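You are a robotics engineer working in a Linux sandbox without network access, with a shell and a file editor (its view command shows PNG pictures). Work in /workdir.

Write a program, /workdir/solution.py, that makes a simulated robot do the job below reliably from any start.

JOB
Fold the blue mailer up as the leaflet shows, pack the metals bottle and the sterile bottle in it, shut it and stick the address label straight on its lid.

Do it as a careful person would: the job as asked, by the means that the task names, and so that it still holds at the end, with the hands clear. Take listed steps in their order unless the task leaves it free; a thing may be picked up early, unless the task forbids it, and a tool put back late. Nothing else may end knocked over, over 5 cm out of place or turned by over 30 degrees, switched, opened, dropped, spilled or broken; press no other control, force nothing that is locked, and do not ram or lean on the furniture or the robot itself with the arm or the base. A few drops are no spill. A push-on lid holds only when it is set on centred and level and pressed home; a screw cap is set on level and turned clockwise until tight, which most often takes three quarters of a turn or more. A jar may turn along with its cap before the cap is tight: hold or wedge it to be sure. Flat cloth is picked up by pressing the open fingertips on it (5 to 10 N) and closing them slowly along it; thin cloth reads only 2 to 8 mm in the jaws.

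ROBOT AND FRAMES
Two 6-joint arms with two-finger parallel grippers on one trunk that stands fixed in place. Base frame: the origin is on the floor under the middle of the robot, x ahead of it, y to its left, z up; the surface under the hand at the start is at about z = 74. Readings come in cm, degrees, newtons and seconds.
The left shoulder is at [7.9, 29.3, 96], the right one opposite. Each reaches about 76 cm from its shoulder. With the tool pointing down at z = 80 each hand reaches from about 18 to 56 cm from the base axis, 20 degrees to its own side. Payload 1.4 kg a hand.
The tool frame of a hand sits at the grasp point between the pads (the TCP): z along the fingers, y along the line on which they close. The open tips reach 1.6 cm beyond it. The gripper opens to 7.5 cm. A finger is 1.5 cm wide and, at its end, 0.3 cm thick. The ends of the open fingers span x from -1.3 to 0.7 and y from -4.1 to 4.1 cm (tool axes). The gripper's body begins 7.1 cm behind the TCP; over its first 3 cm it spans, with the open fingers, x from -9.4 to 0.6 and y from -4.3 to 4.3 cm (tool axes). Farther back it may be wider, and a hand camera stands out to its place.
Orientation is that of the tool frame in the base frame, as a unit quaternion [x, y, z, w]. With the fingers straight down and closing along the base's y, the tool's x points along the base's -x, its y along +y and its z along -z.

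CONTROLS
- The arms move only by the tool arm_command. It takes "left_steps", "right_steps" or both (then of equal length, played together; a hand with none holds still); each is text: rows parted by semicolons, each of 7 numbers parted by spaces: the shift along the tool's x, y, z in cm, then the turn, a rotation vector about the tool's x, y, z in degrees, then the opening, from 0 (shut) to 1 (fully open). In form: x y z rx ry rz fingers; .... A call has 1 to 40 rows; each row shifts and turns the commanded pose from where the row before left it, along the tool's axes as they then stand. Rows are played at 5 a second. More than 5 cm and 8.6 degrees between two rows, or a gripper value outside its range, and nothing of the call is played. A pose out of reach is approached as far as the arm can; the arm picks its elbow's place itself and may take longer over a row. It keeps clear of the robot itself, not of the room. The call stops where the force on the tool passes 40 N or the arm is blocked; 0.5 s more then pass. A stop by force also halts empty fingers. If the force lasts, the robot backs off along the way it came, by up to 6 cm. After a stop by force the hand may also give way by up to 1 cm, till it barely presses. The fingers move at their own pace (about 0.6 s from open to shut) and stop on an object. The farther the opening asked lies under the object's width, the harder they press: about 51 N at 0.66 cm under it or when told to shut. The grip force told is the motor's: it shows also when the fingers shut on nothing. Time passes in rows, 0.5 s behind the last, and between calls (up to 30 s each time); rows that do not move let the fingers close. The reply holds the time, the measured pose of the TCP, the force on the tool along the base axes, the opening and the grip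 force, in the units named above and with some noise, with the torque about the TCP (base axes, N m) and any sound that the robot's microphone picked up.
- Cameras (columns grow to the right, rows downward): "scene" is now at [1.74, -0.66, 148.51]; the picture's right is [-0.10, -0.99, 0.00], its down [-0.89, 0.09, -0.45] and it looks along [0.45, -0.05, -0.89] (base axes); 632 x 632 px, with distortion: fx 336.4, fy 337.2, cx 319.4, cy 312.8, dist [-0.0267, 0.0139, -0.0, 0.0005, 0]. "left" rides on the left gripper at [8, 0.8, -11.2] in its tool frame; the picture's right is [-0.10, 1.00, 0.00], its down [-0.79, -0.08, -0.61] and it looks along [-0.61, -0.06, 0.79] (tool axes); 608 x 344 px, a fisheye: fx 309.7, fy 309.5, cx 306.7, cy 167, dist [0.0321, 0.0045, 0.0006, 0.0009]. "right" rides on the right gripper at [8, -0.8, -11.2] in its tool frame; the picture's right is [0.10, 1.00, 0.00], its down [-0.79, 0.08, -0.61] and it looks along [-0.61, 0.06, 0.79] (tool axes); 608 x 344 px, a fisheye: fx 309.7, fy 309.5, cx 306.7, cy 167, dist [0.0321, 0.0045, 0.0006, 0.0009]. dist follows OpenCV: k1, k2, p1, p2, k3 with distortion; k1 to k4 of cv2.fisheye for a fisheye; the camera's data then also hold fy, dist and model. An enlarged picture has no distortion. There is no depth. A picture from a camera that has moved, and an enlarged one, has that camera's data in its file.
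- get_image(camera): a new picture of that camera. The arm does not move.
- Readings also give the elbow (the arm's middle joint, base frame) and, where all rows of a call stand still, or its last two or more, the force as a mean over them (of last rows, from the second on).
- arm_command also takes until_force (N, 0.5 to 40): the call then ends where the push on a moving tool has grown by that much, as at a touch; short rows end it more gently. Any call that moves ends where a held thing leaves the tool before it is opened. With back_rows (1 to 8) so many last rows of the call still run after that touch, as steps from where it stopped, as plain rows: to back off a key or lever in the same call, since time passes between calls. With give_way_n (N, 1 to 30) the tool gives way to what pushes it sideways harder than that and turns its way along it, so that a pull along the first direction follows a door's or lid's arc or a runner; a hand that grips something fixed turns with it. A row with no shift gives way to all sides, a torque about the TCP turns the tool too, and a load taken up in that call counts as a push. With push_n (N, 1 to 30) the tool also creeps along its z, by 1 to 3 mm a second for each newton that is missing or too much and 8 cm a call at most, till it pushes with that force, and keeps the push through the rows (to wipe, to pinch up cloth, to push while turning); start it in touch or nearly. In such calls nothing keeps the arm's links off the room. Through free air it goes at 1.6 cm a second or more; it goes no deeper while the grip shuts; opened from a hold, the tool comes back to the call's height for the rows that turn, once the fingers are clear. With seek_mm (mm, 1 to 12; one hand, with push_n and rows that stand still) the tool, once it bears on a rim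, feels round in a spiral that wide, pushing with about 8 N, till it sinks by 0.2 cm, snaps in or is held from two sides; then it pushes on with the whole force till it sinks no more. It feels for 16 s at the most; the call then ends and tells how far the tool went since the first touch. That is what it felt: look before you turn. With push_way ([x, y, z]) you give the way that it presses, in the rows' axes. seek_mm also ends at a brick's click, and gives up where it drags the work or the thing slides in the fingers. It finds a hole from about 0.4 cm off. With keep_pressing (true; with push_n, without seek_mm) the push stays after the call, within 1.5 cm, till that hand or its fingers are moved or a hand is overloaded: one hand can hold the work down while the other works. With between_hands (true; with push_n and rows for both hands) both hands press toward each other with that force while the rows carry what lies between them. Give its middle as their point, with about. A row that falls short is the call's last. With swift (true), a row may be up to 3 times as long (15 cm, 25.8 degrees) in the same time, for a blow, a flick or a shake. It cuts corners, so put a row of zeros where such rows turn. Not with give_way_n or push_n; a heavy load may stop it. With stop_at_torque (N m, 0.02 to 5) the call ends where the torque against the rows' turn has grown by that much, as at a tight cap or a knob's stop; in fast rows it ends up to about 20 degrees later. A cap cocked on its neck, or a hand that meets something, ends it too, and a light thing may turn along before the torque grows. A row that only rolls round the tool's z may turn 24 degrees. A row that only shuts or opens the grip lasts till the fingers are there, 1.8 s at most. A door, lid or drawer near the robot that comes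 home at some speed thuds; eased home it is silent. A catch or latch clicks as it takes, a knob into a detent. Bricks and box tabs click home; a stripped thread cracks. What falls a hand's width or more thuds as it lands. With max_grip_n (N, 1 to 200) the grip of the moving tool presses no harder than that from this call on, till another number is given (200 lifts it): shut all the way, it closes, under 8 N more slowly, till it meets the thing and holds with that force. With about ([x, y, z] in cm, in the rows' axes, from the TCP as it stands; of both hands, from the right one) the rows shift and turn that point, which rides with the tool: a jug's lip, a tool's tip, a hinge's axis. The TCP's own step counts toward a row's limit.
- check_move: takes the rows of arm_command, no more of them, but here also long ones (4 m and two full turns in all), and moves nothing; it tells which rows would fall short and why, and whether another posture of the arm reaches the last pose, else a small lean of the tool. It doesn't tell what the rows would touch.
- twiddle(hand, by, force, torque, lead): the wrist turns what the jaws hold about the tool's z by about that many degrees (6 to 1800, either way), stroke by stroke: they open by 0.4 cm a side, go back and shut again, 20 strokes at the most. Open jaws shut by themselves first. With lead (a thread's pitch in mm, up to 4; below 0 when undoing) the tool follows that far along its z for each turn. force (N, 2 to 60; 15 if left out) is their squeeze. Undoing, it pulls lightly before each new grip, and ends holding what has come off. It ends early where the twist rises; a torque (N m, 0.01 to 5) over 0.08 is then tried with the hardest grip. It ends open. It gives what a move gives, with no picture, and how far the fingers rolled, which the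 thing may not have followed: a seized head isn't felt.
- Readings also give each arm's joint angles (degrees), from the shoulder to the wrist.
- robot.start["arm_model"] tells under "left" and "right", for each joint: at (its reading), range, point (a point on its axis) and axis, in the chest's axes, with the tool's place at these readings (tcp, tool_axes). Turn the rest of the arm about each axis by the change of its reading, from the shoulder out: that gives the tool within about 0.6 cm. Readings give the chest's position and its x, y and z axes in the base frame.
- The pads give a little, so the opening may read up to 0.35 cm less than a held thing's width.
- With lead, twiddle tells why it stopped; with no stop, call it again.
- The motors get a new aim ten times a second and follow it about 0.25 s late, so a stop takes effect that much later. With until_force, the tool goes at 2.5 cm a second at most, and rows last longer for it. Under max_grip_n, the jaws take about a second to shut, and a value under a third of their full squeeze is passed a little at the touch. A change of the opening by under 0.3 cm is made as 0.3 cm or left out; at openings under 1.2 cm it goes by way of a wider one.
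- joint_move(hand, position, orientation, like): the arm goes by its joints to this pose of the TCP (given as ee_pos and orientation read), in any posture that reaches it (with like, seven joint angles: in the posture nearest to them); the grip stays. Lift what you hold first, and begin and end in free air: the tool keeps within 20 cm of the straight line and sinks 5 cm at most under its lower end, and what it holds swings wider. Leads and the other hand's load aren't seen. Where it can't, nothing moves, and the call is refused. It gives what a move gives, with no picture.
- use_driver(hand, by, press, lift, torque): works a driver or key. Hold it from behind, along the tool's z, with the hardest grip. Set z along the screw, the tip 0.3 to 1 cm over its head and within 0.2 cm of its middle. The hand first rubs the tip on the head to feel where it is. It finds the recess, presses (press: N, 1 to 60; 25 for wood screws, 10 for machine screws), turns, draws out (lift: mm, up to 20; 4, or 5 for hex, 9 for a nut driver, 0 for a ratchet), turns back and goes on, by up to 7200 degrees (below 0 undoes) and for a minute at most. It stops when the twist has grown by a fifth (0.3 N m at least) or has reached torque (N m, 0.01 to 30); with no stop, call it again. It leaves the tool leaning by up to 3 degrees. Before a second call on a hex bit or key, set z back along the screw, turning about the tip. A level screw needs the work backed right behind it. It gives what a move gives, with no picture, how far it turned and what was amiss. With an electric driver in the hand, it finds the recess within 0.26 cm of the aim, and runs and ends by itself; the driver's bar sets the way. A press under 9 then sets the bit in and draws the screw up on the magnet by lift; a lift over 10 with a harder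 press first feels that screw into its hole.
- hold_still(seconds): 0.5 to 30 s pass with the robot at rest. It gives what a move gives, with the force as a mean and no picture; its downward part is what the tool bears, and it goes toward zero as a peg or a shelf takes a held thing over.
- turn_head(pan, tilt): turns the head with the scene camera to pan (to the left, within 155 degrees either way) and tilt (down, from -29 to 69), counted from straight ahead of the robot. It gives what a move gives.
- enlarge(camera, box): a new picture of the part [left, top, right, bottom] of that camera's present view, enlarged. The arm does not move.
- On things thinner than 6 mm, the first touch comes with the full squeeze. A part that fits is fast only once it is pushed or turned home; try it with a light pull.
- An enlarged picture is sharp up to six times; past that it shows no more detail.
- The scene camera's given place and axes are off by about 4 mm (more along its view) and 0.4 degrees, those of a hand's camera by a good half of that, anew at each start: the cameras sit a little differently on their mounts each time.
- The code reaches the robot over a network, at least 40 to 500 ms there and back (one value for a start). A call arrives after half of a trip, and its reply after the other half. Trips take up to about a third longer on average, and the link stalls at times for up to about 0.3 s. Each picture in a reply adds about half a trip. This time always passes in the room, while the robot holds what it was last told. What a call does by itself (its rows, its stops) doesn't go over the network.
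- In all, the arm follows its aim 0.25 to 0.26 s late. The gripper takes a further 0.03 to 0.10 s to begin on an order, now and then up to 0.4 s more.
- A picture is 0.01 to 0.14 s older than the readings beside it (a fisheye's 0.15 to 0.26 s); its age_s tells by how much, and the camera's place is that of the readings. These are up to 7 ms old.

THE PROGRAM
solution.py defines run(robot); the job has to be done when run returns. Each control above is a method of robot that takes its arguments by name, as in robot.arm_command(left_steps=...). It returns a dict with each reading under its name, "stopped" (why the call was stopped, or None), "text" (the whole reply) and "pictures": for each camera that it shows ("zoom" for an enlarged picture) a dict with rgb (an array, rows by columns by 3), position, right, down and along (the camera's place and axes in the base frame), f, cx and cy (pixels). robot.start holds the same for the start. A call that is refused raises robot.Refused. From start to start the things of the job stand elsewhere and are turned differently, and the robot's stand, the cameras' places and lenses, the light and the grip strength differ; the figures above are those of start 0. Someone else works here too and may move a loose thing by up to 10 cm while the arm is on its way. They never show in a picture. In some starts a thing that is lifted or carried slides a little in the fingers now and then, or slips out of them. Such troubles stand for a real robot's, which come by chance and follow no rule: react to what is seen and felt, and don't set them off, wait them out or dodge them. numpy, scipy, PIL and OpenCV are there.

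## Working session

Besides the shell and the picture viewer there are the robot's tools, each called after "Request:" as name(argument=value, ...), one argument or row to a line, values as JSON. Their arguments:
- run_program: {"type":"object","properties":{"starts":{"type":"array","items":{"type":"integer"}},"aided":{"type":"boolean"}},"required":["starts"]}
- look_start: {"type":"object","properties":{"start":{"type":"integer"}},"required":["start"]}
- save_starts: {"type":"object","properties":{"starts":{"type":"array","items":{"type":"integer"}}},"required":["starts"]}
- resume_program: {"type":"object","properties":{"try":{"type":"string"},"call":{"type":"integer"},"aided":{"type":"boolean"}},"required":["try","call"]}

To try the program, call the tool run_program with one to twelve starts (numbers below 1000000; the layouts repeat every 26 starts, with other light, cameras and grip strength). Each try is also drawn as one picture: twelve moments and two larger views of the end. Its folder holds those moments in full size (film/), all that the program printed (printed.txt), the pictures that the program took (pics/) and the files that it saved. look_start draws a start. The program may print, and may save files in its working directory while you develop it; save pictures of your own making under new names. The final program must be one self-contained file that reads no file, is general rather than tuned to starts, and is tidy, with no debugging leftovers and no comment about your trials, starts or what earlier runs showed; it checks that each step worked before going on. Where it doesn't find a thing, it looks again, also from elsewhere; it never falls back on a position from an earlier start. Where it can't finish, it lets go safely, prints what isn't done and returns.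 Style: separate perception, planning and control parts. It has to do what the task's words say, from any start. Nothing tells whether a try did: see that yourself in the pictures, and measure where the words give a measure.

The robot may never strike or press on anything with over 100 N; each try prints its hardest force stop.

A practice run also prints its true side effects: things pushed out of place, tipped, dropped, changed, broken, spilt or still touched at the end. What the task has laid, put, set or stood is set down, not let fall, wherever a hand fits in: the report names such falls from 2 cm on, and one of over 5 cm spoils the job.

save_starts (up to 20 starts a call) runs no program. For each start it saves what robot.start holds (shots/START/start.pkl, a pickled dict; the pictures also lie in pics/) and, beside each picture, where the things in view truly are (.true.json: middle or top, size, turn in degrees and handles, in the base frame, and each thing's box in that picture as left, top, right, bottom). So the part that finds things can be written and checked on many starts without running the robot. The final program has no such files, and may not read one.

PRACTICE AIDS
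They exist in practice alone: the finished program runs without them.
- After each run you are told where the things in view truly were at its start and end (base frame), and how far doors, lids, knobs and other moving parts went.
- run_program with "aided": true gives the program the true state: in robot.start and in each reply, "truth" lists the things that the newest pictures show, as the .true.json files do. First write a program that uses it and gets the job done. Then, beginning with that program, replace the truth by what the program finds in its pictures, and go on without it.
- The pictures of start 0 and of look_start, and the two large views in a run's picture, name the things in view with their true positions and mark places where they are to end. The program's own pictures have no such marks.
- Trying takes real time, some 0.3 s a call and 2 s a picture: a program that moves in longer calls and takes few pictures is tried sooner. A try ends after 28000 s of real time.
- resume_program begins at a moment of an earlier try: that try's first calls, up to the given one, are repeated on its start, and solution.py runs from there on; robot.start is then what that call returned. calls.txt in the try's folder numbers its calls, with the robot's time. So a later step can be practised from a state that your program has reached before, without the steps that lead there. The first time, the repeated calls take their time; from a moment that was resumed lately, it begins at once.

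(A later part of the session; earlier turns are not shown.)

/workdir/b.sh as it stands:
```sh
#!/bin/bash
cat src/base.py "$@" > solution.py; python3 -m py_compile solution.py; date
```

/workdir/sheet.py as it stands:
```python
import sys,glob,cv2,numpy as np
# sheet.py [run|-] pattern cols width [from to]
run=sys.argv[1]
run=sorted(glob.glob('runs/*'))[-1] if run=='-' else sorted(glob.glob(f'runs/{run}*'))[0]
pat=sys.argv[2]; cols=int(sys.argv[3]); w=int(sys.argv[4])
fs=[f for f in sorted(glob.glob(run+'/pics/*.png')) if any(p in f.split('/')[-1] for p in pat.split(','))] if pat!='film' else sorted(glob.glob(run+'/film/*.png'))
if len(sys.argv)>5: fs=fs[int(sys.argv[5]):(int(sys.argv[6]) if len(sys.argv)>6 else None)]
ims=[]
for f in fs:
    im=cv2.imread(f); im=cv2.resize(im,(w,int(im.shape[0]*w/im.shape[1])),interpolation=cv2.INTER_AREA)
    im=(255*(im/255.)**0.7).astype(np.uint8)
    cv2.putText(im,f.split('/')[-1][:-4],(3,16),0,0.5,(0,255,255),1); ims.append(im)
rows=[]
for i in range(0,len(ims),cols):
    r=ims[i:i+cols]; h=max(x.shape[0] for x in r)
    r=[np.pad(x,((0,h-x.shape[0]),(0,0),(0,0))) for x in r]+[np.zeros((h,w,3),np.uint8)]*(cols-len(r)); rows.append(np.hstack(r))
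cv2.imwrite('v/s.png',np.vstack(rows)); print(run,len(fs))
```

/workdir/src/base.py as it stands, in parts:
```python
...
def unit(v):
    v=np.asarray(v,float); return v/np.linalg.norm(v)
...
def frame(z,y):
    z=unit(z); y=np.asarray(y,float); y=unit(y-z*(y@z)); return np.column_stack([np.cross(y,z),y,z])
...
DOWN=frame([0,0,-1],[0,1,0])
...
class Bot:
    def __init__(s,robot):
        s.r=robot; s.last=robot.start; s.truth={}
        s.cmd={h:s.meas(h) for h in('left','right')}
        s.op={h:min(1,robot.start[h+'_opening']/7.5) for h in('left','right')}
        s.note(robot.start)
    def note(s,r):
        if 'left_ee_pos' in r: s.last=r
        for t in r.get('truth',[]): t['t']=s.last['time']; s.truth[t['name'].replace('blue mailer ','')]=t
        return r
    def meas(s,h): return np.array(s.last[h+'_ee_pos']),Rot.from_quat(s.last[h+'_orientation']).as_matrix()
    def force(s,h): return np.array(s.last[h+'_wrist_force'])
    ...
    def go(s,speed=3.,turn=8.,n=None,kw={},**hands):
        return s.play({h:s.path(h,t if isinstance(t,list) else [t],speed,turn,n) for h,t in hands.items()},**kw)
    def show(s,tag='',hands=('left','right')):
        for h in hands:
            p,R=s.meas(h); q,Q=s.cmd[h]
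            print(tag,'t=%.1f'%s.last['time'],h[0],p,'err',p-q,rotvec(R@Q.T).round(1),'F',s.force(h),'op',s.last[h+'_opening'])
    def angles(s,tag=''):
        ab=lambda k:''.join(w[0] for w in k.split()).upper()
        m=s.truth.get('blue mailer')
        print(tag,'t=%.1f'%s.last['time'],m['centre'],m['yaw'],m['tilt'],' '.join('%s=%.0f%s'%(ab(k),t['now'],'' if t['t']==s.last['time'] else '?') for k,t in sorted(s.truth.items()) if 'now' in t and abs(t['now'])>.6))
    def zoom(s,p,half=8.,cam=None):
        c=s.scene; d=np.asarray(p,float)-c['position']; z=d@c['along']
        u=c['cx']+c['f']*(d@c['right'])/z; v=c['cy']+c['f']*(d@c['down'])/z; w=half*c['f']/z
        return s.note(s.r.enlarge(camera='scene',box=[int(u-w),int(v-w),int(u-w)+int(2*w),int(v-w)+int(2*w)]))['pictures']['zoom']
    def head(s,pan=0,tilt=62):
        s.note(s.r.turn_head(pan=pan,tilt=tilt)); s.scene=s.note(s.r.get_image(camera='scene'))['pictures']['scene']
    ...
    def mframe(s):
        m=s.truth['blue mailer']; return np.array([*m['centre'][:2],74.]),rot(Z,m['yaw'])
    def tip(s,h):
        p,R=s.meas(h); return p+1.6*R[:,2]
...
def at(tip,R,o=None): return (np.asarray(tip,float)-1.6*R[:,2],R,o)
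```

Request:
run_program(
  starts=[20],
  aided=true,
)

```text
start 20: the program ran to its end; ended at 142 s after 77 calls; force stops 0; side effects: kit mailer is still touched; picture: runs/007_start20/film.png
truly, at the start (base frame, cm): blue mailer middle [37.1, 5.7, 74.1], turned -92.0 degrees; metals bottle middle [34.9, 36.2, 75.7], turned 122.0 degrees; blue mailer inside top [37.5, 5.6, 74.2], turned -92.0 degrees; sterile bottle middle [55.1, 32.0, 75.7], turned -4.0 degrees; address label middle [40.3, -43.4, 81.5], turned -75.0 degrees; blue mailer left inner wall middle [37.8, 23.2, 74.1], turned to 0.0 degrees (shut 90.0, open 0.0); blue mailer left wall top middle [37.7, 20.5, 74.1], turned to 0.0 degrees (shut 90.0, open 0.0); blue mailer right front ear middle [29.1, -5.7, 74.1], turned to -0.0 degrees (shut 90.0, open 0.0); blue mailer left front ear middle [29.9, 17.6, 74.1], turned to -0.0 degrees (shut 90.0, open 0.0); blue mailer left outer wall middle [37.6, 17.8, 74.1], turned to 0.0 degrees (shut 90.0, open 0.0); blue mailer right outer wall middle [36.7, -6.4, 74.1], turned to 0.0 degrees (shut 90.0, open 0.0); blue mailer right wall top middle [36.6, -9.2, 74.1], turned to 0.0 degrees (shut 90.0, open 0.0); blue mailer right inner wall middle [36.5, -11.8, 74.1], turned to 0.0 degrees (shut 90.0, open 0.0); blue mailer left back ear middle [45.2, 17.0, 74.1], turned to 0.0 degrees (shut 90.0, open 0.0); blue mailer front wall middle [29.4, 5.9, 74.1], turned to 0.0 degrees (shut 90.0, open 0.0); blue mailer right back ear middle [44.3, -6.2, 74.1], turned to 0.0 degrees (shut 90.0, open 0.0)
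truly, at the end (base frame, cm): blue mailer middle [37.4, 7.5, 74.1], turned -95.0 degrees; metals bottle middle [34.9, 36.2, 75.7], turned 122.0 degrees; blue mailer inside top [37.8, 7.5, 74.2], turned -95.0 degrees; sterile bottle middle [55.1, 32.0, 75.7], turned -4.0 degrees; address label middle [40.3, -43.4, 81.5], turned -75.0 degrees; blue mailer back wall middle [45.2, 6.9, 74.1], turned to -0.0 degrees (shut 90.0, open 0.0); blue mailer front wall middle [29.6, 8.1, 74.1], turned to 0.0 degrees (shut 90.0, open 0.0); blue mailer right inner wall middle [36.0, -10.0, 74.1], turned to -0.0 degrees (shut 90.0, open 0.0); blue mailer left outer wall middle [38.4, 19.6, 74.1], turned to 0.0 degrees (shut 90.0, open 0.0); blue mailer right wall top middle [36.2, -7.3, 74.1], turned to -0.0 degrees (shut 90.0, open 0.0); blue mailer left back ear middle [45.9, 18.5, 74.1], turned to 0.0 degrees (shut 90.0, open 0.0); blue mailer right outer wall middle [36.4, -4.6, 74.1], turned to 0.0 degrees (shut 90.0, open 0.0); blue mailer left front ear middle [30.7, 19.7, 74.1], turned to -0.0 degrees (shut 90.0, open 0.0); blue mailer left wall top middle [38.6, 22.3, 74.1], turned to 0.0 degrees (shut 90.0, open 0.0); blue mailer right back ear middle [44.1, -4.7, 74.1], turned to 0.0 degrees (shut 90.0, open 0.0); blue mailer lid middle [52.8, 6.3, 74.1], turned to 0.0 degrees (shut 90.0, open 0.0)
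truly, parts that move: blue mailer left inner wall turns from 90 (shut) to 0 (open) degrees: 0 at the start, 0 to 0 on the way, -0 at the end; blue mailer left wall top turns from 90 (shut) to 0 (open) degrees: 0 at the start, 0 to 0 on the way, 0 at the end; blue mailer right front ear turns from 90 (shut) to 0 (open) degrees: -0 at the start, -0 to -0 on the way, 0 at the end; blue mailer left front ear turns from 90 (shut) to 0 (open) degrees: -0 at the start, -0 to -0 on the way, -0 at the end; blue mailer left outer wall turns from 90 (shut) to 0 (open) degrees: 0 at the start, 0 to 0 on the way, 0 at the end; blue mailer right outer wall turns from 90 (shut) to 0 (open) degrees: 0 at the start, 0 to 0.1 on the way, 0 at the end; blue mailer right wall top turns from 90 (shut) to 0 (open) degrees: 0 at the start, 0 to 0 on the way, -0 at the end; blue mailer right inner wall turns from 90 (shut) to 0 (open) degrees: 0 at the start, 0 to 0 on the way, -0 at the end
th 0 o 0.0 z0 0.01 | [20.57  0.01  0.12] [-3.7 -5.3  1.7] | [19.97 -0.13  0.23] [0.1, 0.0, 0.0] | [19.39 -0.11  0.51] [0.1, 0.0, 0.0]
th 8 o 0.0 z0 0.02 | [18.87  0.72  0.2 ] [-3.8 -2.5  0.5] | [18.87  0.63  0.41] [-0.0, -0.0, 0.0] | [19.02  0.3   0.58] [-0.0, -0.0, 0.0]
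th 0 o 0.3 z0 0.02 | [18.45  1.27  0.21] [-3.7 -2.7  1.1] | [18.44  0.97  0.46] [0.0, -0.0, -0.0] | [18.55  0.84  0.75] [0.0, -0.0, -0.0]
th 10 o 0.3 z0 0.03 | [18.26  1.85  0.24] [-3.4 -2.   0.9] | [18.39  1.4   0.27] [-0.0, -0.0, 0.0] | [18.55  1.02  0.45] [-0.0, -0.0, 0.0]
th 20 o 0.3 z0 0.05 | [18.29  1.84  0.28] [-3.2 -2.5  0.8] | [18.26  1.85  0.31] [0.0, -0.0, 0.0] | [18.36  1.38  0.34] [0.0, -0.0, 0.0]
th 35 o 0.3 z0 0.13 | [18.32  1.85  0.34] [-2.3 -0.2  0.6] | [18.27  1.94  0.37] [0.0, -0.0, -0.0] | [18.27  1.79  0.63] [0.0, -0.0, -0.0]
th 50 o 0.5 z0 0.29 | [18.18  2.46  0.56] [ 0.  -1.2  0.7] | [18.06  2.05  0.49] [0.0, -0.0, -0.0] | [18.02  2.25  1.21] [0.0, -0.0, -0.0]
th 65 o 1.0 z0 0.40 | [18.21  1.65  0.35] [ 2.6 -1.8 -1.4] | [18.15  1.58  0.64] [0.0, -0.0, -0.0] | [18.09  1.64  1.36] [0.0, -0.0, -0.0]
th 70 o 1.0 z0 0.47 | [18.6   1.56  0.35] [ 3.3 -3.2 -1.8] | [18.18  0.99  0.5 ] [0.0, -0.0, -0.0] | [18.06  1.29  1.34] [0.0, -0.0, -0.0]
 t=142.0 [37.4, 7.5, 74.1] -95.0 0
```

```bash
cd /workdir; python3 sheet.py - zoom 5 320
```

```text
runs/007_start20 9
```

View /workdir/v/s.png

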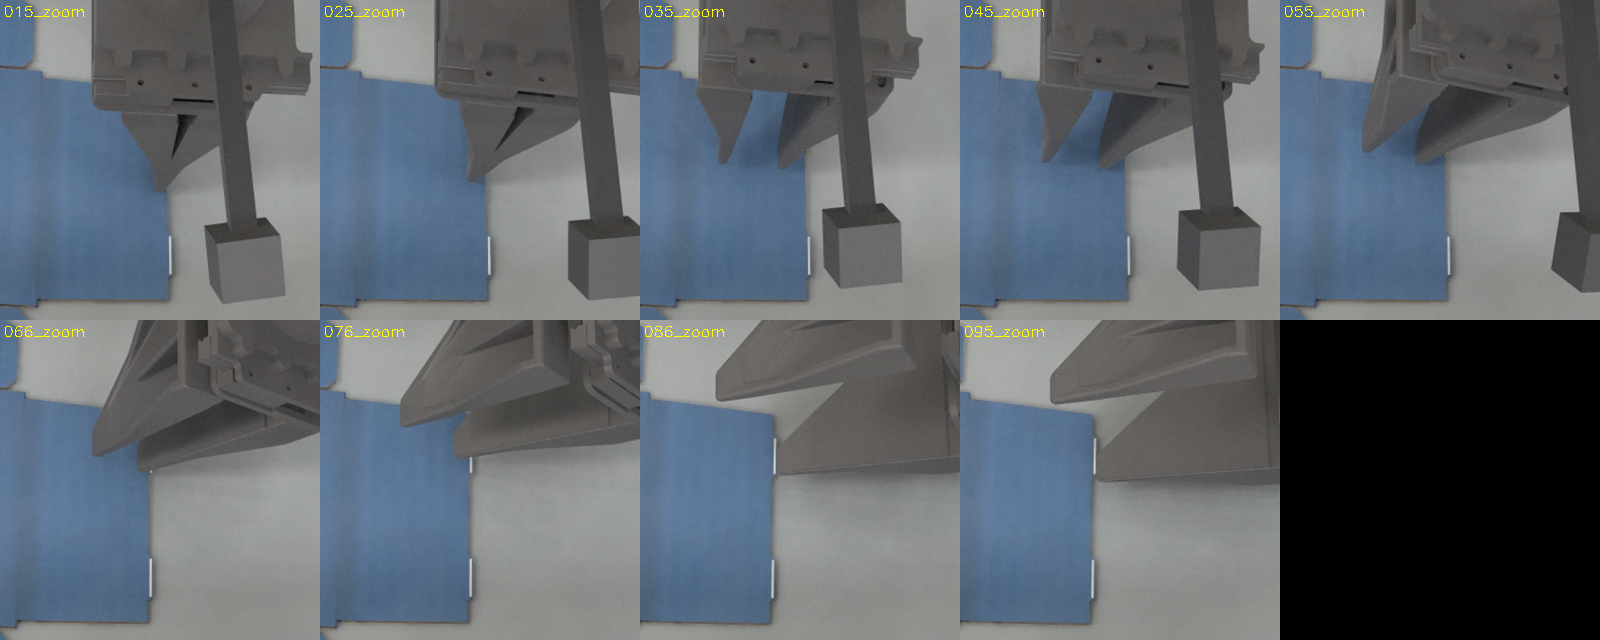

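```bash
cd /workdir; cat > exp/e3.py <<'E'
def run(robot):
    b=Bot(robot); b.head(0,62)
    c,M=b.mframe(); W=lambda u,v,w:c+M@np.array([u,v,w]); U,V=M[:,0],M[:,1]; L=lambda p:M.T@(p-c)
    RL=frame(-Z+0.8*U,-U)
    b.go(left=at(W(-7,0,12),RL,0),right=at(W(22,0,12),DOWN,0))
    b.go(left=at(W(-2,0,2),RL,0))
    b.go(left=at(W(-1,0,-3.5),RL,0),n=8); b.show()
    for th,o in [(0,0),(-15,0),(4,.3),(10,.3),(20,.3),(35,.3),(50,.5),(65,1)]:
        R=frame(-Z*np.cos(np.radians(th))-U*np.sin(np.radians(th)),-U*np.cos(np.radians(th))+Z*np.sin(np.radians(th)))
        off=-R[:,1]*o*3.75
        e=L(np.array(b.truth['blue mailer']['centre']))[0]+20
        T=lambda u,w: at(W(u+e,0,w)-off,R,o)
        b.go(right=T(2,5)); b.go(right=T(2,-1.6),n=8)
        f=lambda:L(b.tip('right')+b.meas('right')[1][:,1]*(-o*3.75))-[e,0,0]
        s='th %d o %.1f %s'%(th,o,f())
        b.go(right=T(-1.4,-1.6),speed=.4)
        s+=' | %s %s'%(f(),b.force('right'))
        for u,w in [(-1.2,0),(-1.2,.8),(-1.2,1.6)]:
            b.go(right=T(u,w),speed=.3); s+=' | %s %s'%(f(),[b.truth.get('right '+k,{}).get('now') for k in('outer wall','inner wall')])
        print(s); b.zoom(W(19,0,1),5)
        b.go(right=T(3,3))
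    b.angles()
E
./b.sh exp/e3.py
```

```text
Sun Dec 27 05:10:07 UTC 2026
```

Request:
run_program(
  starts=[20],
  aided=true,
)

```text
start 20: the program ran to its end; ended at 115 s after 69 calls; force stops 2, the hardest at 40 N; side effects: none; picture: runs/008_start20/film.png
truly, at the start (base frame, cm): blue mailer middle [37.1, 5.7, 74.1], turned -92.0 degrees; metals bottle middle [34.9, 36.2, 75.7], turned 122.0 degrees; blue mailer inside top [37.5, 5.6, 74.2], turned -92.0 degrees; sterile bottle middle [55.1, 32.0, 75.7], turned -4.0 degrees; address label middle [40.3, -43.4, 81.5], turned -75.0 degrees; blue mailer left inner wall middle [37.8, 23.2, 74.1], turned to 0.0 degrees (shut 90.0, open 0.0); blue mailer left wall top middle [37.7, 20.5, 74.1], turned to 0.0 degrees (shut 90.0, open 0.0); blue mailer right front ear middle [29.1, -5.7, 74.1], turned to -0.0 degrees (shut 90.0, open 0.0); blue mailer left front ear middle [29.9, 17.6, 74.1], turned to -0.0 degrees (shut 90.0, open 0.0); blue mailer left outer wall middle [37.6, 17.8, 74.1], turned to 0.0 degrees (shut 90.0, open 0.0); blue mailer right outer wall middle [36.7, -6.4, 74.1], turned to 0.0 degrees (shut 90.0, open 0.0); blue mailer right wall top middle [36.6, -9.2, 74.1], turned to 0.0 degrees (shut 90.0, open 0.0); blue mailer right inner wall middle [36.5, -11.8, 74.1], turned to 0.0 degrees (shut 90.0, open 0.0); blue mailer left back ear middle [45.2, 17.0, 74.1], turned to 0.0 degrees (shut 90.0, open 0.0); blue mailer front wall middle [29.4, 5.9, 74.1], turned to 0.0 degrees (shut 90.0, open 0.0); blue mailer right back ear middle [44.3, -6.2, 74.1], turned to 0.0 degrees (shut 90.0, open 0.0)
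truly, at the end (base frame, cm): blue mailer middle [37.7, 6.2, 74.1], turned -95.0 degrees; metals bottle middle [34.9, 36.2, 75.7], turned 122.0 degrees; blue mailer inside top [38.1, 6.1, 74.2], turned -95.0 degrees; sterile bottle middle [55.1, 32.0, 75.7], turned -4.0 degrees; address label middle [40.3, -43.4, 81.5], turned -75.0 degrees; blue mailer back wall middle [45.5, 5.5, 74.1], turned to -0.0 degrees (shut 90.0, open 0.0); blue mailer front wall middle [29.9, 6.9, 74.1], turned to 0.1 degrees (shut 90.0, open 0.0); blue mailer right inner wall middle [36.1, -11.3, 74.1], turned to -0.0 degrees (shut 90.0, open 0.0); blue mailer left outer wall middle [38.8, 18.2, 74.1], turned to 0.0 degrees (shut 90.0, open 0.0); blue mailer right wall top middle [36.3, -8.6, 74.1], turned to -0.0 degrees (shut 90.0, open 0.0); blue mailer left back ear middle [46.3, 17.1, 74.1], turned to 0.0 degrees (shut 90.0, open 0.0); blue mailer right outer wall middle [36.6, -5.9, 74.1], turned to 0.0 degrees (shut 90.0, open 0.0); blue mailer left front ear middle [31.1, 18.4, 74.1], turned to 0.0 degrees (shut 90.0, open 0.0); blue mailer left wall top middle [39.0, 20.9, 74.1], turned to 0.0 degrees (shut 90.0, open 0.0); blue mailer right back ear middle [44.2, -6.1, 74.1], turned to 0.0 degrees (shut 90.0, open 0.0); blue mailer lid middle [53.1, 4.8, 74.1], turned to 0.0 degrees (shut 90.0, open 0.0)
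truly, parts that move: blue mailer left inner wall turns from 90 (shut) to 0 (open) degrees: 0 at the start, 0 to 0 on the way, -0 at the end; blue mailer left wall top turns from 90 (shut) to 0 (open) degrees: 0 at the start, 0 to 0 on the way, 0 at the end; blue mailer right front ear turns from 90 (shut) to 0 (open) degrees: -0 at the start, -0 to -0 on the way, -0 at the end; blue mailer left front ear turns from 90 (shut) to 0 (open) degrees: -0 at the start, -0 to -0 on the way, 0 at the end; blue mailer left outer wall turns from 90 (shut) to 0 (open) degrees: 0 at the start, 0 to 0.1 on the way, 0 at the end; blue mailer right outer wall turns from 90 (shut) to 0 (open) degrees: 0 at the start, 0 to 1.6 on the way, 0 at the end; blue mailer right wall top turns from 90 (shut) to 0 (open) degrees: 0 at the start, -0.1 to 1.3 on the way, -0 at the end; blue mailer right inner wall turns from 90 (shut) to 0 (open) degrees: 0 at the start, 0 to 1.2 on the way, -0 at the end
 t=8.0 l [37.82  7.11 75.42] err [ 0.65 -0.59  3.67] [-5.7  0.5  0.1] F [-3.2  3.9 13.1] op 0.0
 t=8.0 r [ 36.25 -16.2   88.38] err [-0.08  0.09  0.78] [ 0.6 -0.5 -0.1] F [-0.2  0.2 -0.1] op 0.0
th 0 o 0.0 [ 1.55  0.06 -0.01] | [ 1.18 -0.07  0.01] [-2.8 -7.5  9.8] | [ 0.32 -0.18  0.06] [0.1, 0.0] | [ 0.32 -0.2   0.09] [0.2, 0.0] | [ 0.34 -0.26  0.44] [1.3, 0.5]
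th -15 o 0.0 [1.74 0.31 0.13] | [1.33 0.25 0.18] [-0.9 -7.4  7. ] | [0.88 0.05 0.24] [0.5, 1.1] | [ 0.63 -0.12  0.3 ] [0.5, 1.1] | [ 0.64 -0.11  0.51] [1.6, 1.1]
th 4 o 0.3 [1.87 0.27 0.02] | [1.53 0.17 0.18] [-2.1 -8.6 10.5] | [ 0.   -0.07  0.2 ] [0.0, 0.1] | [-0.41 -0.13  0.36] [0.0, 0.0] | [-0.35 -0.47  0.53] [0.0, 0.0]
th 10 o 0.3 [ 2.06  0.2  -0.01] | [ 1.74  0.12 -0.02] [ -2.4 -10.2  10.8] | [0.02 0.   0.07] [0.0, 0.1] | [ 0.03 -0.25  0.13] [0.0, 0.1] | [-0.13 -0.66  0.34] [0.0, 0.1]
th 20 o 0.3 [2.05 0.3  0.04] | [1.8  0.21 0.02] [ -4.4 -11.1  16.4] | [-0.07  0.02  0.11] [0.0, 0.0] | [-0.09 -0.06  0.16] [0.0, 0.0] | [-0.38 -0.5   0.37] [0.0, 0.0]
STOP stopped in row 9 (right hand): the force on the tool passed its limit at 40 N (the readings are from after the stop); the commanded pose is now the measured one
th 35 o 0.3 [1.86 0.29 0.16] | [1.22 0.54 0.14] [0.3 0.7 0.2] | [-0.22  0.25  0.19] [0.0, 0.0] | [-0.45  0.13  0.19] [0.0, 0.1] | [-0.63 -0.01  0.57] [0.0, 0.0]
STOP stopped in row 9 (right hand): the force on the tool passed its limit at 40 N (the readings are from after the stop); the commanded pose is now the measured one
th 50 o 0.5 [ 1.94 -0.88  0.33] | [ 0.76 -0.03  0.36] [-0.4  0.5  0.8] | [-0.33  0.05  0.31] [0.0, 0.0] | [-1.06 -0.21  0.38] [0.0, -0.0] | [-1.08 -0.1   0.92] [0.0, -0.0]
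th 65 o 1.0 [ 1.85 -0.86  0.42] | [-0.44  0.18  0.33] [ 1.  -2.6  4.8] | [-1.56  0.06  0.35] [0.0, -0.0] | [-1.26 -0.17  0.39] [0.0, -0.0] | [-1.22 -0.08  1.06] [0.0, -0.0]
 t=114.5 [37.7, 6.2, 74.1] -95.0 0
```

```bash
cd /workdir; cat > exp/e3.py <<'E'
def run(robot):
    b=Bot(robot); b.head(0,62)
    c,M=b.mframe(); W=lambda u,v,w:c+M@np.array([u,v,w]); U,V=M[:,0],M[:,1]; L=lambda p:M.T@(p-c)
    RL=frame(-Z+0.8*U,-U)
    b.go(left=at(W(-7,0,12),RL,0),right=at(W(22,0,12),DOWN,0))
    b.go(left=at(W(-2,0,2),RL,0))
    b.go(left=at(W(-1,0,-3.5),RL,0),n=8)
    for th,o in [(0,0),(-15,0),(-30,0),(10,0),(-15,0)]:
        R=frame(-Z*np.cos(np.radians(th))-U*np.sin(np.radians(th)),-U*np.cos(np.radians(th))+Z*np.sin(np.radians(th)))
        e=L(np.array(b.truth['blue mailer']['centre']))[0]+20
        T=lambda u,w: at(W(u+e,0,w),R,o)
        b.go(right=T(1.5,5)); b.go(right=T(1.5,-.9),n=8)
        f=lambda:(L(b.tip('right'))-[e,0,0])[[0,2]]
        s='th %d o %.1f %s'%(th,o,f())
        b.go(right=T(-1.6,-.6),speed=.4)
        s+=' | %s %s'%(f(),b.force('right'))
        for u,w in [(-1.6,.8),(-1.6,1.6),(-1.6,2.2),(-1.7,3)]:
            b.go(right=T(u,w),speed=.3); s+=' | %s %s'%(f(),[b.truth.get('right '+k,{}).get('now') for k in('outer wall','wall top','inner wall')])
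        print(s); b.zoom(W(19,0,1),5)
        b.go(right=T(3,3)); b.angles()
    b.angles()
E
./b.sh exp/e3.py
```

```text
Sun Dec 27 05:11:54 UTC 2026
```

Request:
run_program(
  starts=[20],
  aided=true,
)

```text
start 20: the program ran to its end; ended at 80 s after 50 calls; force stops 0; side effects: kit mailer is still touched; picture: runs/009_start20/film.png
truly, at the start (base frame, cm): blue mailer middle [37.1, 5.7, 74.1], turned -92.0 degrees; metals bottle middle [34.9, 36.2, 75.7], turned 122.0 degrees; blue mailer inside top [37.5, 5.6, 74.2], turned -92.0 degrees; sterile bottle middle [55.1, 32.0, 75.7], turned -4.0 degrees; address label middle [40.3, -43.4, 81.5], turned -75.0 degrees; blue mailer left inner wall middle [37.8, 23.2, 74.1], turned to 0.0 degrees (shut 90.0, open 0.0); blue mailer left wall top middle [37.7, 20.5, 74.1], turned to 0.0 degrees (shut 90.0, open 0.0); blue mailer right front ear middle [29.1, -5.7, 74.1], turned to -0.0 degrees (shut 90.0, open 0.0); blue mailer left front ear middle [29.9, 17.6, 74.1], turned to -0.0 degrees (shut 90.0, open 0.0); blue mailer left outer wall middle [37.6, 17.8, 74.1], turned to 0.0 degrees (shut 90.0, open 0.0); blue mailer right outer wall middle [36.7, -6.4, 74.1], turned to 0.0 degrees (shut 90.0, open 0.0); blue mailer right wall top middle [36.6, -9.2, 74.1], turned to 0.0 degrees (shut 90.0, open 0.0); blue mailer right inner wall middle [36.5, -11.8, 74.1], turned to 0.0 degrees (shut 90.0, open 0.0); blue mailer left back ear middle [45.2, 17.0, 74.1], turned to 0.0 degrees (shut 90.0, open 0.0); blue mailer front wall middle [29.4, 5.9, 74.1], turned to 0.0 degrees (shut 90.0, open 0.0); blue mailer right back ear middle [44.3, -6.2, 74.1], turned to 0.0 degrees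 (shut 90.0, open 0.0)
truly, at the end (base frame, cm): blue mailer middle [37.3, 3.7, 74.1], turned -93.0 degrees; metals bottle middle [34.9, 36.2, 75.7], turned 122.0 degrees; blue mailer inside top [37.7, 3.6, 74.2], turned -93.0 degrees; sterile bottle middle [55.1, 32.0, 75.7], turned -4.0 degrees; address label middle [40.3, -43.4, 81.5], turned -75.0 degrees; blue mailer right inner wall middle [36.5, -13.8, 74.2], turned to 0.4 degrees (shut 90.0, open 0.0); blue mailer back wall middle [45.1, 3.3, 74.1], turned to 0.0 degrees (shut 90.0, open 0.0); blue mailer left outer wall middle [37.9, 15.7, 74.1], turned to 0.1 degrees (shut 90.0, open 0.0); blue mailer right wall top middle [36.7, -11.2, 74.1], turned to 0.3 degrees (shut 90.0, open 0.0); blue mailer front wall middle [29.6, 4.0, 74.1], turned to 0.1 degrees (shut 90.0, open 0.0); blue mailer left back ear middle [45.5, 14.9, 74.1], turned to 0.0 degrees (shut 90.0, open 0.0); blue mailer left wall top middle [38.0, 18.5, 74.1], turned to -0.0 degrees (shut 90.0, open 0.0); blue mailer right outer wall middle [36.8, -8.4, 74.1], turned to 0.2 degrees (shut 90.0, open 0.0); blue mailer left front ear middle [30.2, 15.6, 74.1], turned to 0.0 degrees (shut 90.0, open 0.0); blue mailer left inner wall middle [38.1, 21.2, 74.1], turned to -0.0 degrees (shut 90.0, open 0.0); blue mailer right front ear middle [29.2, -7.6, 74.1], turned to -0.0 degrees (shut 90.0, open 0.0)
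truly, parts that move: blue mailer left inner wall turns from 90 (shut) to 0 (open) degrees: 0 at the start, 0 to 0 on the way, -0 at the end; blue mailer left wall top turns from 90 (shut) to 0 (open) degrees: 0 at the start, 0 to 0 on the way, -0 at the end; blue mailer right front ear turns from 90 (shut) to 0 (open) degrees: -0 at the start, -0 to -0 on the way, -0 at the end; blue mailer left front ear turns from 90 (shut) to 0 (open) degrees: -0 at the start, -0 to -0 on the way, 0 at the end; blue mailer left outer wall turns from 90 (shut) to 0 (open) degrees: 0 at the start, 0 to 0.1 on the way, 0.1 at the end; blue mailer right outer wall turns from 90 (shut) to 0 (open) degrees: 0 at the start, 0 to 6.1 on the way, 0.2 at the end; blue mailer right wall top turns from 90 (shut) to 0 (open) degrees: 0 at the start, 0 to 5.9 on the way, 0.3 at the end; blue mailer right inner wall turns from 90 (shut) to 0 (open) degrees: 0 at the start, 0 to 5.7 on the way, 0.4 at the end
th 0 o 0.0 [1.06 0.03] | [0.28 0.04] [-3.5 -5.3  3.4] | [0.28 0.35] [0.6, 1.1, 1.1] | [0.3  0.44] [0.8, 1.2, 1.1] | [0.26 0.93] [2.1, 2.7, 2.6] | [-0.84  1.7 ] [0.1, 0.8, 0.9]
 t=22.2 [37.3, 3.9, 74.1] -92.0 0 RIW=1 RWT=1
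th -15 o 0.0 [1.23 0.14] | [0.5  0.23] [-2.5 -6.6  1.4] | [0.5  0.54] [0.7, 1.6, 1.5] | [0.52 0.76] [1.5, 2.0, 1.9] | [0.44 1.18] [2.1, 3.7, 3.5] | [0.31 2.02] [4.7, 5.9, 5.6]
 t=36.1 [37.3, 3.8, 74.1] -92.0 0 
th -30 o 0.0 [1.08 0.43] | [0.56 0.5 ] [-4.2 -7.   2.1] | [0.52 0.93] [0.5, 2.1, 2.1] | [-0.41  1.01] [0.3, 1.2, 1.2] | [-0.67  0.99] [0.3, 1.1, 1.1] | [-0.85  1.78] [0.3, 1.1, 1.1]
 t=50.2 [37.3, 3.7, 74.1] -92.0 0 RIW=1 RWT=1
th 10 o 0.0 [1.46 0.02] | [0.06 0.02] [-3.4 -5.6  3.2] | [0.06 0.18] [0.9, 1.1, 1.1] | [0.1  0.27] [1.3, 1.1, 1.1] | [0.04 0.95] [3.8, 2.5, 2.2] | [-0.06  1.71] [6.1, 4.7, 4.3]
 t=64.9 [37.3, 3.7, 74.1] -92.0 0 
th -15 o 0.0 [1.15 0.19] | [0.44 0.22] [-2.6 -6.   0.9] | [0.46 0.5 ] [0.6, 1.5, 1.4] | [0.44 0.86] [1.3, 2.5, 2.4] | [0.41 1.24] [2.4, 3.7, 3.5] | [0.26 2.11] [5.4, 5.5, 5.2]
 t=79.5 [37.3, 3.7, 74.1] -93.0 0 
 t=79.5 [37.3, 3.7, 74.1] -93.0 0
```

```bash
cd /workdir; cat >> src/base.py <<'E'
class Kin:
    """Forward and inverse kinematics of one arm from the start's arm model."""
    def __init__(s,start,h):
        m=start['arm_model'][h]; k=[0,1,3,4,5,6]
        C=np.array(start['chest axes']).T; c=np.array(start['chest position'])
        s.q0=np.array(m['at'])[k]; s.lim=np.array(m['range'])[k]
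        s.pt=np.array(m['point'])[k]@C.T+c; s.ax=np.array([unit(C@a) for a in np.array(m['axis'])[k]])
        s.p0=C@np.array(m['tcp'])+c; s.R0=Rot.from_matrix(C@np.array(m['tool_axes']).T).as_matrix()
        s.K=np.array([np.cross(np.eye(3),a) for a in s.ax]); s.K2=s.K@s.K
    def chain(s,q):
        a=np.radians(np.asarray(q)-s.q0); R=np.eye(3); t=np.zeros(3); P=[];A=[];T=[]
        for i in range(6):
            P.append(R@s.pt[i]+t); A.append(R@s.ax[i])
            Q=np.eye(3)+np.sin(a[i])*s.K[i]+(1-np.cos(a[i]))*s.K2[i]
            t=t+R@(s.pt[i]-Q@s.pt[i]); R=R@Q; T.append((R,t))
        return R@s.p0+t,R@s.R0,np.array(P),np.array(A),T
    def fk(s,q): return s.chain(q)[:2]
    def jac(s,q):
        p,R,P,A,_=s.chain(q); return p,R,np.vstack([np.cross(A,p-P).T,A.T])
    def ik(s,p,R,q,it=40):
        q=np.array(q,float); w=np.array([1,1,1,15,15,15.])
        for i in range(it):
            a,B,J=s.jac(q); e=np.r_[p-a,Rot.from_matrix(R@B.T).as_rotvec()]*w
            if np.abs(e).max()<2e-3: break
            J=J*w[:,None]; d=np.degrees(np.linalg.solve(J.T@J+.05*np.eye(6),J.T@e))
            q=np.clip(q+d*min(1,25/np.abs(d).max()),s.lim[:,0],s.lim[:,1])
        return q,np.linalg.norm(e)
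def joints(r,h): return np.array(r[h+'_joint angles'])[[0,1,3,4,5,6]]
E
cat > t1.py <<'E'
exec(open('src/base.py').read())
st=pickle.load(open('shots/20/start.pkl','rb'))
k=Kin(st,'right')
for q,p in [([8.9, 33.5, 116.8, 28.8, 89.1, 8.1],[35.4, -24.53, 75.59]),([21.7, -11.8, 128.4, -17.8, 24.5, 44.4],[ 29.73 , -2.91, 111.35]),([27.1, -25.9, 134.9, -13.1, 31.1, -41.9],[ 30.14 , -3.33 ,112.26])]:
    print(k.fk(q)[0]-p)
for s in range(26):
    s2=pickle.load(open(f'shots/{s}/start.pkl','rb'))
    print(s,[ (Kin(st,h).fk(s2['arm_model'][h]['at'][:2]+s2['arm_model'][h]['at'][3:])[0]-s2[h+'_ee_pos']).round(2).tolist() for h in('left','right')],s2['left_ee_pos'],s2['right_ee_pos'],s2['chest position'][2],s2['pictures']['scene']['f'],s2['pictures']['right']['f'],s2['pictures']['scene']['position'][2]) if s%3==0 else 0
E
python3 t1.py
```

```text
[0.04 0.02 0.03]
[0.01 0.01 0.02]
[ 0.03 -0.02  0.01]
0 [[-0.0, -0.02, 0.01], [0.0, -0.0, 0.03]] [35.41, 17.96, 95.42] [29.07, -16.21, 98.3] 96.0 336.4 309.7 148.51
3 [[0.0, -0.01, -0.0], [0.01, -0.0, -0.03]] [25.35, 9.92, 101.23] [31.58, -10.71, 95.4] 96.01 299.1 309.7 148.56
6 [[-0.0, 0.0, 0.02], [-0.0, 0.01, -0.02]] [31.08, 28.32, 98.38] [26.77, -2.3, 95.47] 96.0 241.2 309.7 149.48
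9 [[-0.01, 0.0, -0.0], [-0.01, 0.0, -0.01]] [25.06, 48.15, 98.4] [31.42, -10.55, 95.44] 95.99 264.4 309.7 148.14
12 [[0.0, 0.01, -0.01], [0.0, -0.0, 0.01]] [32.33, 52.38, 95.53] [30.52, -12.88, 99.29] 95.99 303.2 309.7 148.29
15 [[0.02, 0.01, 0.01], [0.01, 0.01, 0.01]] [33.31, 33.47, 95.3] [27.05, -1.12, 97.97] 96.01 260.6 309.7 148.63
18 [[0.02, 0.0, -0.0], [-0.0, 0.01, 0.0]] [25.92, 29.72, 98.31] [27.11, -1.82, 95.38] 96.0 281.3 309.7 149.05
21 [[-0.01, -0.01, -0.01], [-0.0, 0.03, -0.01]] [27.32, 45.06, 99.91] [34.17, -19.74, 95.38] 96.0 303.7 309.7 148.98
24 [[-0.0, 0.0, 0.01], [-0.01, 0.01, -0.02]] [33.39, 21.02, 95.24] [26.73, -3.73, 95.45] 96.0 299.4 309.7 149.22
```

```bash
cd /workdir; python3 - <<'E'
s=open('src/base.py').read()
s=s.replace("""        if 'left_ee_pos' in r: s.last=r
""","""        if 'left_ee_pos' in r: s.last=r; s.log.append(({k:v for k,v in r.items() if k not in('pictures','text')},dict(s.cmd)))
""").replace("s.truth={}\n","s.truth={}; s.log=[]\n")
s=s.replace("    def tip(s,h):","    def save(s): pickle.dump(s.log,open('log.pkl','wb'))\n    def tip(s,h):")
open('src/base.py','w').write(s)
E
cat > exp/e4.py <<'E'
def run(robot):
    b=Bot(robot); b.head(0,62)
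    c,M=b.mframe(); W=lambda u,v,w:c+M@np.array([u,v,w]); U,V=M[:,0],M[:,1]; L=lambda p:M.T@(p-c)
    RL=frame(-Z+0.8*U,-U); R=frame(-Z+.1*V-.2*U,-V)
    b.go(left=at(W(-12,0,12),RL,0),right=at(W(6,-12,12),R,0))
    b.go(left=at(W(-6,1,2),RL,0))
    b.go(left=at(W(-5,1,-3),RL,0),n=8)
    T=lambda v,w: at(W(6,v,w),R,0)
    A=lambda:b.truth['front wall']['now']
    def st(tag): print(tag,L(b.tip('right')),b.force('right'),A(),b.truth['blue mailer']['centre'],b.truth['blue mailer']['tilt'])
    b.go(right=T(-11.8,3)); b.go(right=T(-11.8,-.9),n=8); st('down')
    b.go(right=T(-8.9,-.6),speed=.4); st('in')
    for v,w in [(-8.9,1.5),(-8.8,2.5),(-8.4,3.3),(-7.5,3.8)]:
        b.go(right=T(v,w),speed=.3); st('up')
    b.zoom(W(3,-5,2),12)
    b.go(right=T(-6.5,3),speed=.4); st('push')
    for v,w in [(-5.3,2.5),(-4,2.2),(-3,2),(-2,1.2),(-2,-.5)]:
        b.go(right=[T(-7,2.5),T(v,w)],speed=.8); st('push')
        b.go(right=[T(-7,2.5),T(-11,2)],speed=1.5); st('  rel')
        b.note(robot.hold_still(seconds=5)); print('   later',A())
    b.go(right=[T(-7,2.5),T(-2,1.2),T(-2,-.5)],speed=.8); st('push'); b.note(robot.hold_still(seconds=10))
    b.go(right=[T(-7,2.5),T(-11,2)],speed=1.5); st('  rel')
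    b.note(robot.hold_still(seconds=30)); print('   later',A())
    b.zoom(W(3,-5,2),12)
    b.save()
E
./b.sh exp/e4.py
```

```text
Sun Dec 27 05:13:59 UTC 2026
```

Request:
run_program(
  starts=[20],
  aided=true,
)

```text
start 20: the program ran to its end; ended at 128 s after 34 calls; force stops 0; side effects: kit mailer is still touched; picture: runs/010_start20/film.png
truly, at the start (base frame, cm): blue mailer middle [37.1, 5.7, 74.1], turned -92.0 degrees; metals bottle middle [34.9, 36.2, 75.7], turned 122.0 degrees; blue mailer inside top [37.5, 5.6, 74.2], turned -92.0 degrees; sterile bottle middle [55.1, 32.0, 75.7], turned -4.0 degrees; address label middle [40.3, -43.4, 81.5], turned -75.0 degrees; blue mailer left inner wall middle [37.8, 23.2, 74.1], turned to 0.0 degrees (shut 90.0, open 0.0); blue mailer left wall top middle [37.7, 20.5, 74.1], turned to 0.0 degrees (shut 90.0, open 0.0); blue mailer right front ear middle [29.1, -5.7, 74.1], turned to -0.0 degrees (shut 90.0, open 0.0); blue mailer left front ear middle [29.9, 17.6, 74.1], turned to -0.0 degrees (shut 90.0, open 0.0); blue mailer left outer wall middle [37.6, 17.8, 74.1], turned to 0.0 degrees (shut 90.0, open 0.0); blue mailer right outer wall middle [36.7, -6.4, 74.1], turned to 0.0 degrees (shut 90.0, open 0.0); blue mailer right wall top middle [36.6, -9.2, 74.1], turned to 0.0 degrees (shut 90.0, open 0.0); blue mailer right inner wall middle [36.5, -11.8, 74.1], turned to 0.0 degrees (shut 90.0, open 0.0); blue mailer left back ear middle [45.2, 17.0, 74.1], turned to 0.0 degrees (shut 90.0, open 0.0); blue mailer front wall middle [29.4, 5.9, 74.1], turned to 0.0 degrees (shut 90.0, open 0.0); blue mailer right back ear middle [44.3, -6.2, 74.1], turned to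 0.0 degrees (shut 90.0, open 0.0)
truly, at the end (base frame, cm): blue mailer middle [37.1, 3.8, 74.1], turned -92.0 degrees; metals bottle middle [34.9, 36.2, 75.7], turned 122.0 degrees; blue mailer inside top [37.5, 3.8, 74.2], turned -92.0 degrees; sterile bottle middle [55.1, 32.0, 75.7], turned -4.0 degrees; address label middle [40.3, -43.4, 81.5], turned -75.0 degrees; blue mailer left outer wall middle [37.6, 15.9, 74.1], turned to 0.0 degrees (shut 90.0, open 0.0); blue mailer front wall middle [29.4, 4.1, 74.1], turned to 0.5 degrees (shut 90.0, open 0.0); blue mailer left back ear middle [45.2, 15.2, 74.1], turned to 0.0 degrees (shut 90.0, open 0.0); blue mailer left wall top middle [37.7, 18.6, 74.1], turned to -0.0 degrees (shut 90.0, open 0.0); blue mailer right front ear middle [29.1, -7.5, 74.1], turned to -0.0 degrees (shut 90.0, open 0.0); blue mailer back wall middle [44.9, 3.5, 74.1], turned to 0.0 degrees (shut 90.0, open 0.0); blue mailer left inner wall middle [37.8, 21.3, 74.1], turned to -0.0 degrees (shut 90.0, open 0.0); blue mailer left front ear middle [29.9, 15.7, 74.1], turned to -0.0 degrees (shut 90.0, open 0.0); blue mailer left lid wing middle [53.2, 13.8, 74.1], turned to 0.0 degrees (shut 90.0, open 0.0); blue mailer right outer wall middle [36.7, -8.3, 74.1], turned to 0.1 degrees (shut 90.0, open 0.0); blue mailer lid middle [52.6, 3.3, 74.1], turned to -0.0 degrees (shut 90.0, open 0.0)
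truly, parts that move: blue mailer left inner wall turns from 90 (shut) to 0 (open) degrees: 0 at the start, 0 to 0 on the way, -0 at the end; blue mailer left wall top turns from 90 (shut) to 0 (open) degrees: 0 at the start, 0 to 0 on the way, -0 at the end; blue mailer right front ear turns from 90 (shut) to 0 (open) degrees: -0 at the start, -0 to -0 on the way, -0 at the end; blue mailer left front ear turns from 90 (shut) to 0 (open) degrees: -0 at the start, -0 to -0 on the way, -0 at the end; blue mailer left outer wall turns from 90 (shut) to 0 (open) degrees: 0 at the start, 0 to 0 on the way, 0 at the end; blue mailer right outer wall turns from 90 (shut) to 0 (open) degrees: 0 at the start, 0 to 0.2 on the way, 0.1 at the end; blue mailer right wall top turns from 90 (shut) to 0 (open) degrees: 0 at the start, 0 to 0 on the way, -0 at the end; blue mailer right inner wall turns from 90 (shut) to 0 (open) degrees: 0 at the start, 0 to 0 on the way, 0 at the end
down [  5.67 -11.56   0.04] [ 0.  -0.4  4.2] 0.2 [37.1, 4.2, 74.1] 0
in [  5.79 -10.45   0.04] [-4.3 -2.8  3.6] 0.2 [37.1, 4.2, 74.1] 0
up [ 6.15 -9.74  0.45] [-1.4  0.  -1.8] 0.5 [37.2, 4.2, 74.1] 0
up [ 6.44 -9.76  1.17] [-0.6  0.2 -3.2] 0.5 [37.2, 4.2, 74.1] 0
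up [ 6.36 -9.39  1.9 ] [-1.9 -0.8 -3. ] 0.5 [37.2, 4.2, 74.1] 0
up [ 6.25 -8.3   2.55] [-0.7 -0.7 -1.4] 0.5 [37.2, 4.2, 74.1] 0
push [ 6.28 -7.28  2.82] [-2.3 -1.8  0.5] 0.5 [37.2, 4.2, 74.1] 0
push [ 6.19 -5.88  2.8 ] [-3.4 -3.2  0.4] 0.5 [37.2, 4.2, 74.1] 0
  rel [  6.58 -11.39   1.13] [ 2.3  2.8 -1.6] 0.5 [37.2, 4.1, 74.1] 0
   later 0.5
push [ 5.79 -4.2   2.61] [-3.7 -2.7  0.2] 0.5 [37.2, 4.1, 74.1] 0
  rel [  6.5  -11.34   1.08] [ 2.4  2.6 -2.3] 0.5 [37.2, 4.1, 74.1] 0
   later 0.5
push [ 5.77 -3.09  2.53] [-1.8 -3.2 -0.1] 0.5 [37.2, 4.1, 74.1] 0
  rel [  6.52 -11.21   1.31] [ 2.2  2.8 -1.4] 0.5 [37.2, 4.1, 74.1] 0
   later 0.5
push [ 5.83 -2.11  1.75] [-3.3 -2.9  1. ] 0.5 [37.2, 4.0, 74.1] 0
  rel [  6.46 -11.35   1.54] [ 2.8  2.9 -0.7] 0.5 [37.2, 4.0, 74.1] 0
   later 0.5
push [ 6.11 -2.19  0.17] [-4.  -2.9  2.1] 0.5 [37.2, 4.0, 74.1] 0
  rel [  6.49 -11.16   1.47] [ 2.2  2.1 -1.8] 0.5 [37.2, 4.0, 74.1] 0
   later 0.5
push [ 6.09 -2.34  0.32] [-1.8 -1.2  1.5] 0.5 [37.2, 3.9, 74.1] 0
  rel [  6.48 -11.29   1.27] [ 1.3  1.8 -1.7] 0.5 [37.1, 3.9, 74.1] 0
   later 0.5
```

```bash
cd /workdir; cat > exp/e4.py <<'E'
def run(robot):
    b=Bot(robot); b.head(0,62)
    c,M=b.mframe(); W=lambda u,v,w:c+M@np.array([u,v,w]); U,V=M[:,0],M[:,1]; L=lambda p:M.T@(p-c)
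    RL=frame(-Z+0.5*U,-U); R=frame(-Z-.15*U,-U)
    b.go(left=at(W(-8,0,12),RL,0),right=at(W(22,0,12),R,0))
    b.go(left=at(W(-5,0,2),RL,0))
    b.go(left=at(W(-5.5,0,-3),RL,0),n=8)
    c,M=b.mframe(); U,V=M[:,0],M[:,1]
    T=lambda u,w: at(W(u,0,w),R,0)
    A=lambda:[b.truth.get('right '+k,{}).get('now') for k in('outer wall','wall top','inner wall')]
    def st(tag): print(tag,L(b.tip('right')),b.force('right'),A(),b.truth['blue mailer']['centre'][:2],b.truth['blue mailer']['tilt'])
    b.go(right=T(21.5,3)); b.go(right=T(21.5,-.9),n=8); st('down')
    b.go(right=T(18.2,-.6),speed=.4); st('in')
    for v,w in [(18.2,2),(18,3.5),(17,5),(15.5,6)]:
        b.go(right=T(v,w),speed=.3); st('up')
    b.zoom(W(13,0,3),10)
    for v,w in [(13.5,5),(12,3.5)]:
        b.go(right=T(v,w),speed=.3); st('push')
    for v,w in [(9.5,3),(8,2.5),(7,1.5)]:
        b.go(right=[T(12,3),T(v,w)],speed=.8); st('push'); b.zoom(W(10,0,3),10)
        b.go(right=[T(12,3),T(18,2)],speed=1.5); st('  rel')
        b.note(robot.hold_still(seconds=5)); print('   later',A())
    b.note(robot.hold_still(seconds=30)); print('   later',A())
    b.zoom(W(10,0,3),10)
    b.save()
E
./b.sh exp/e4.py
```

```text
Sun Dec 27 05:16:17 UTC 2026
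```

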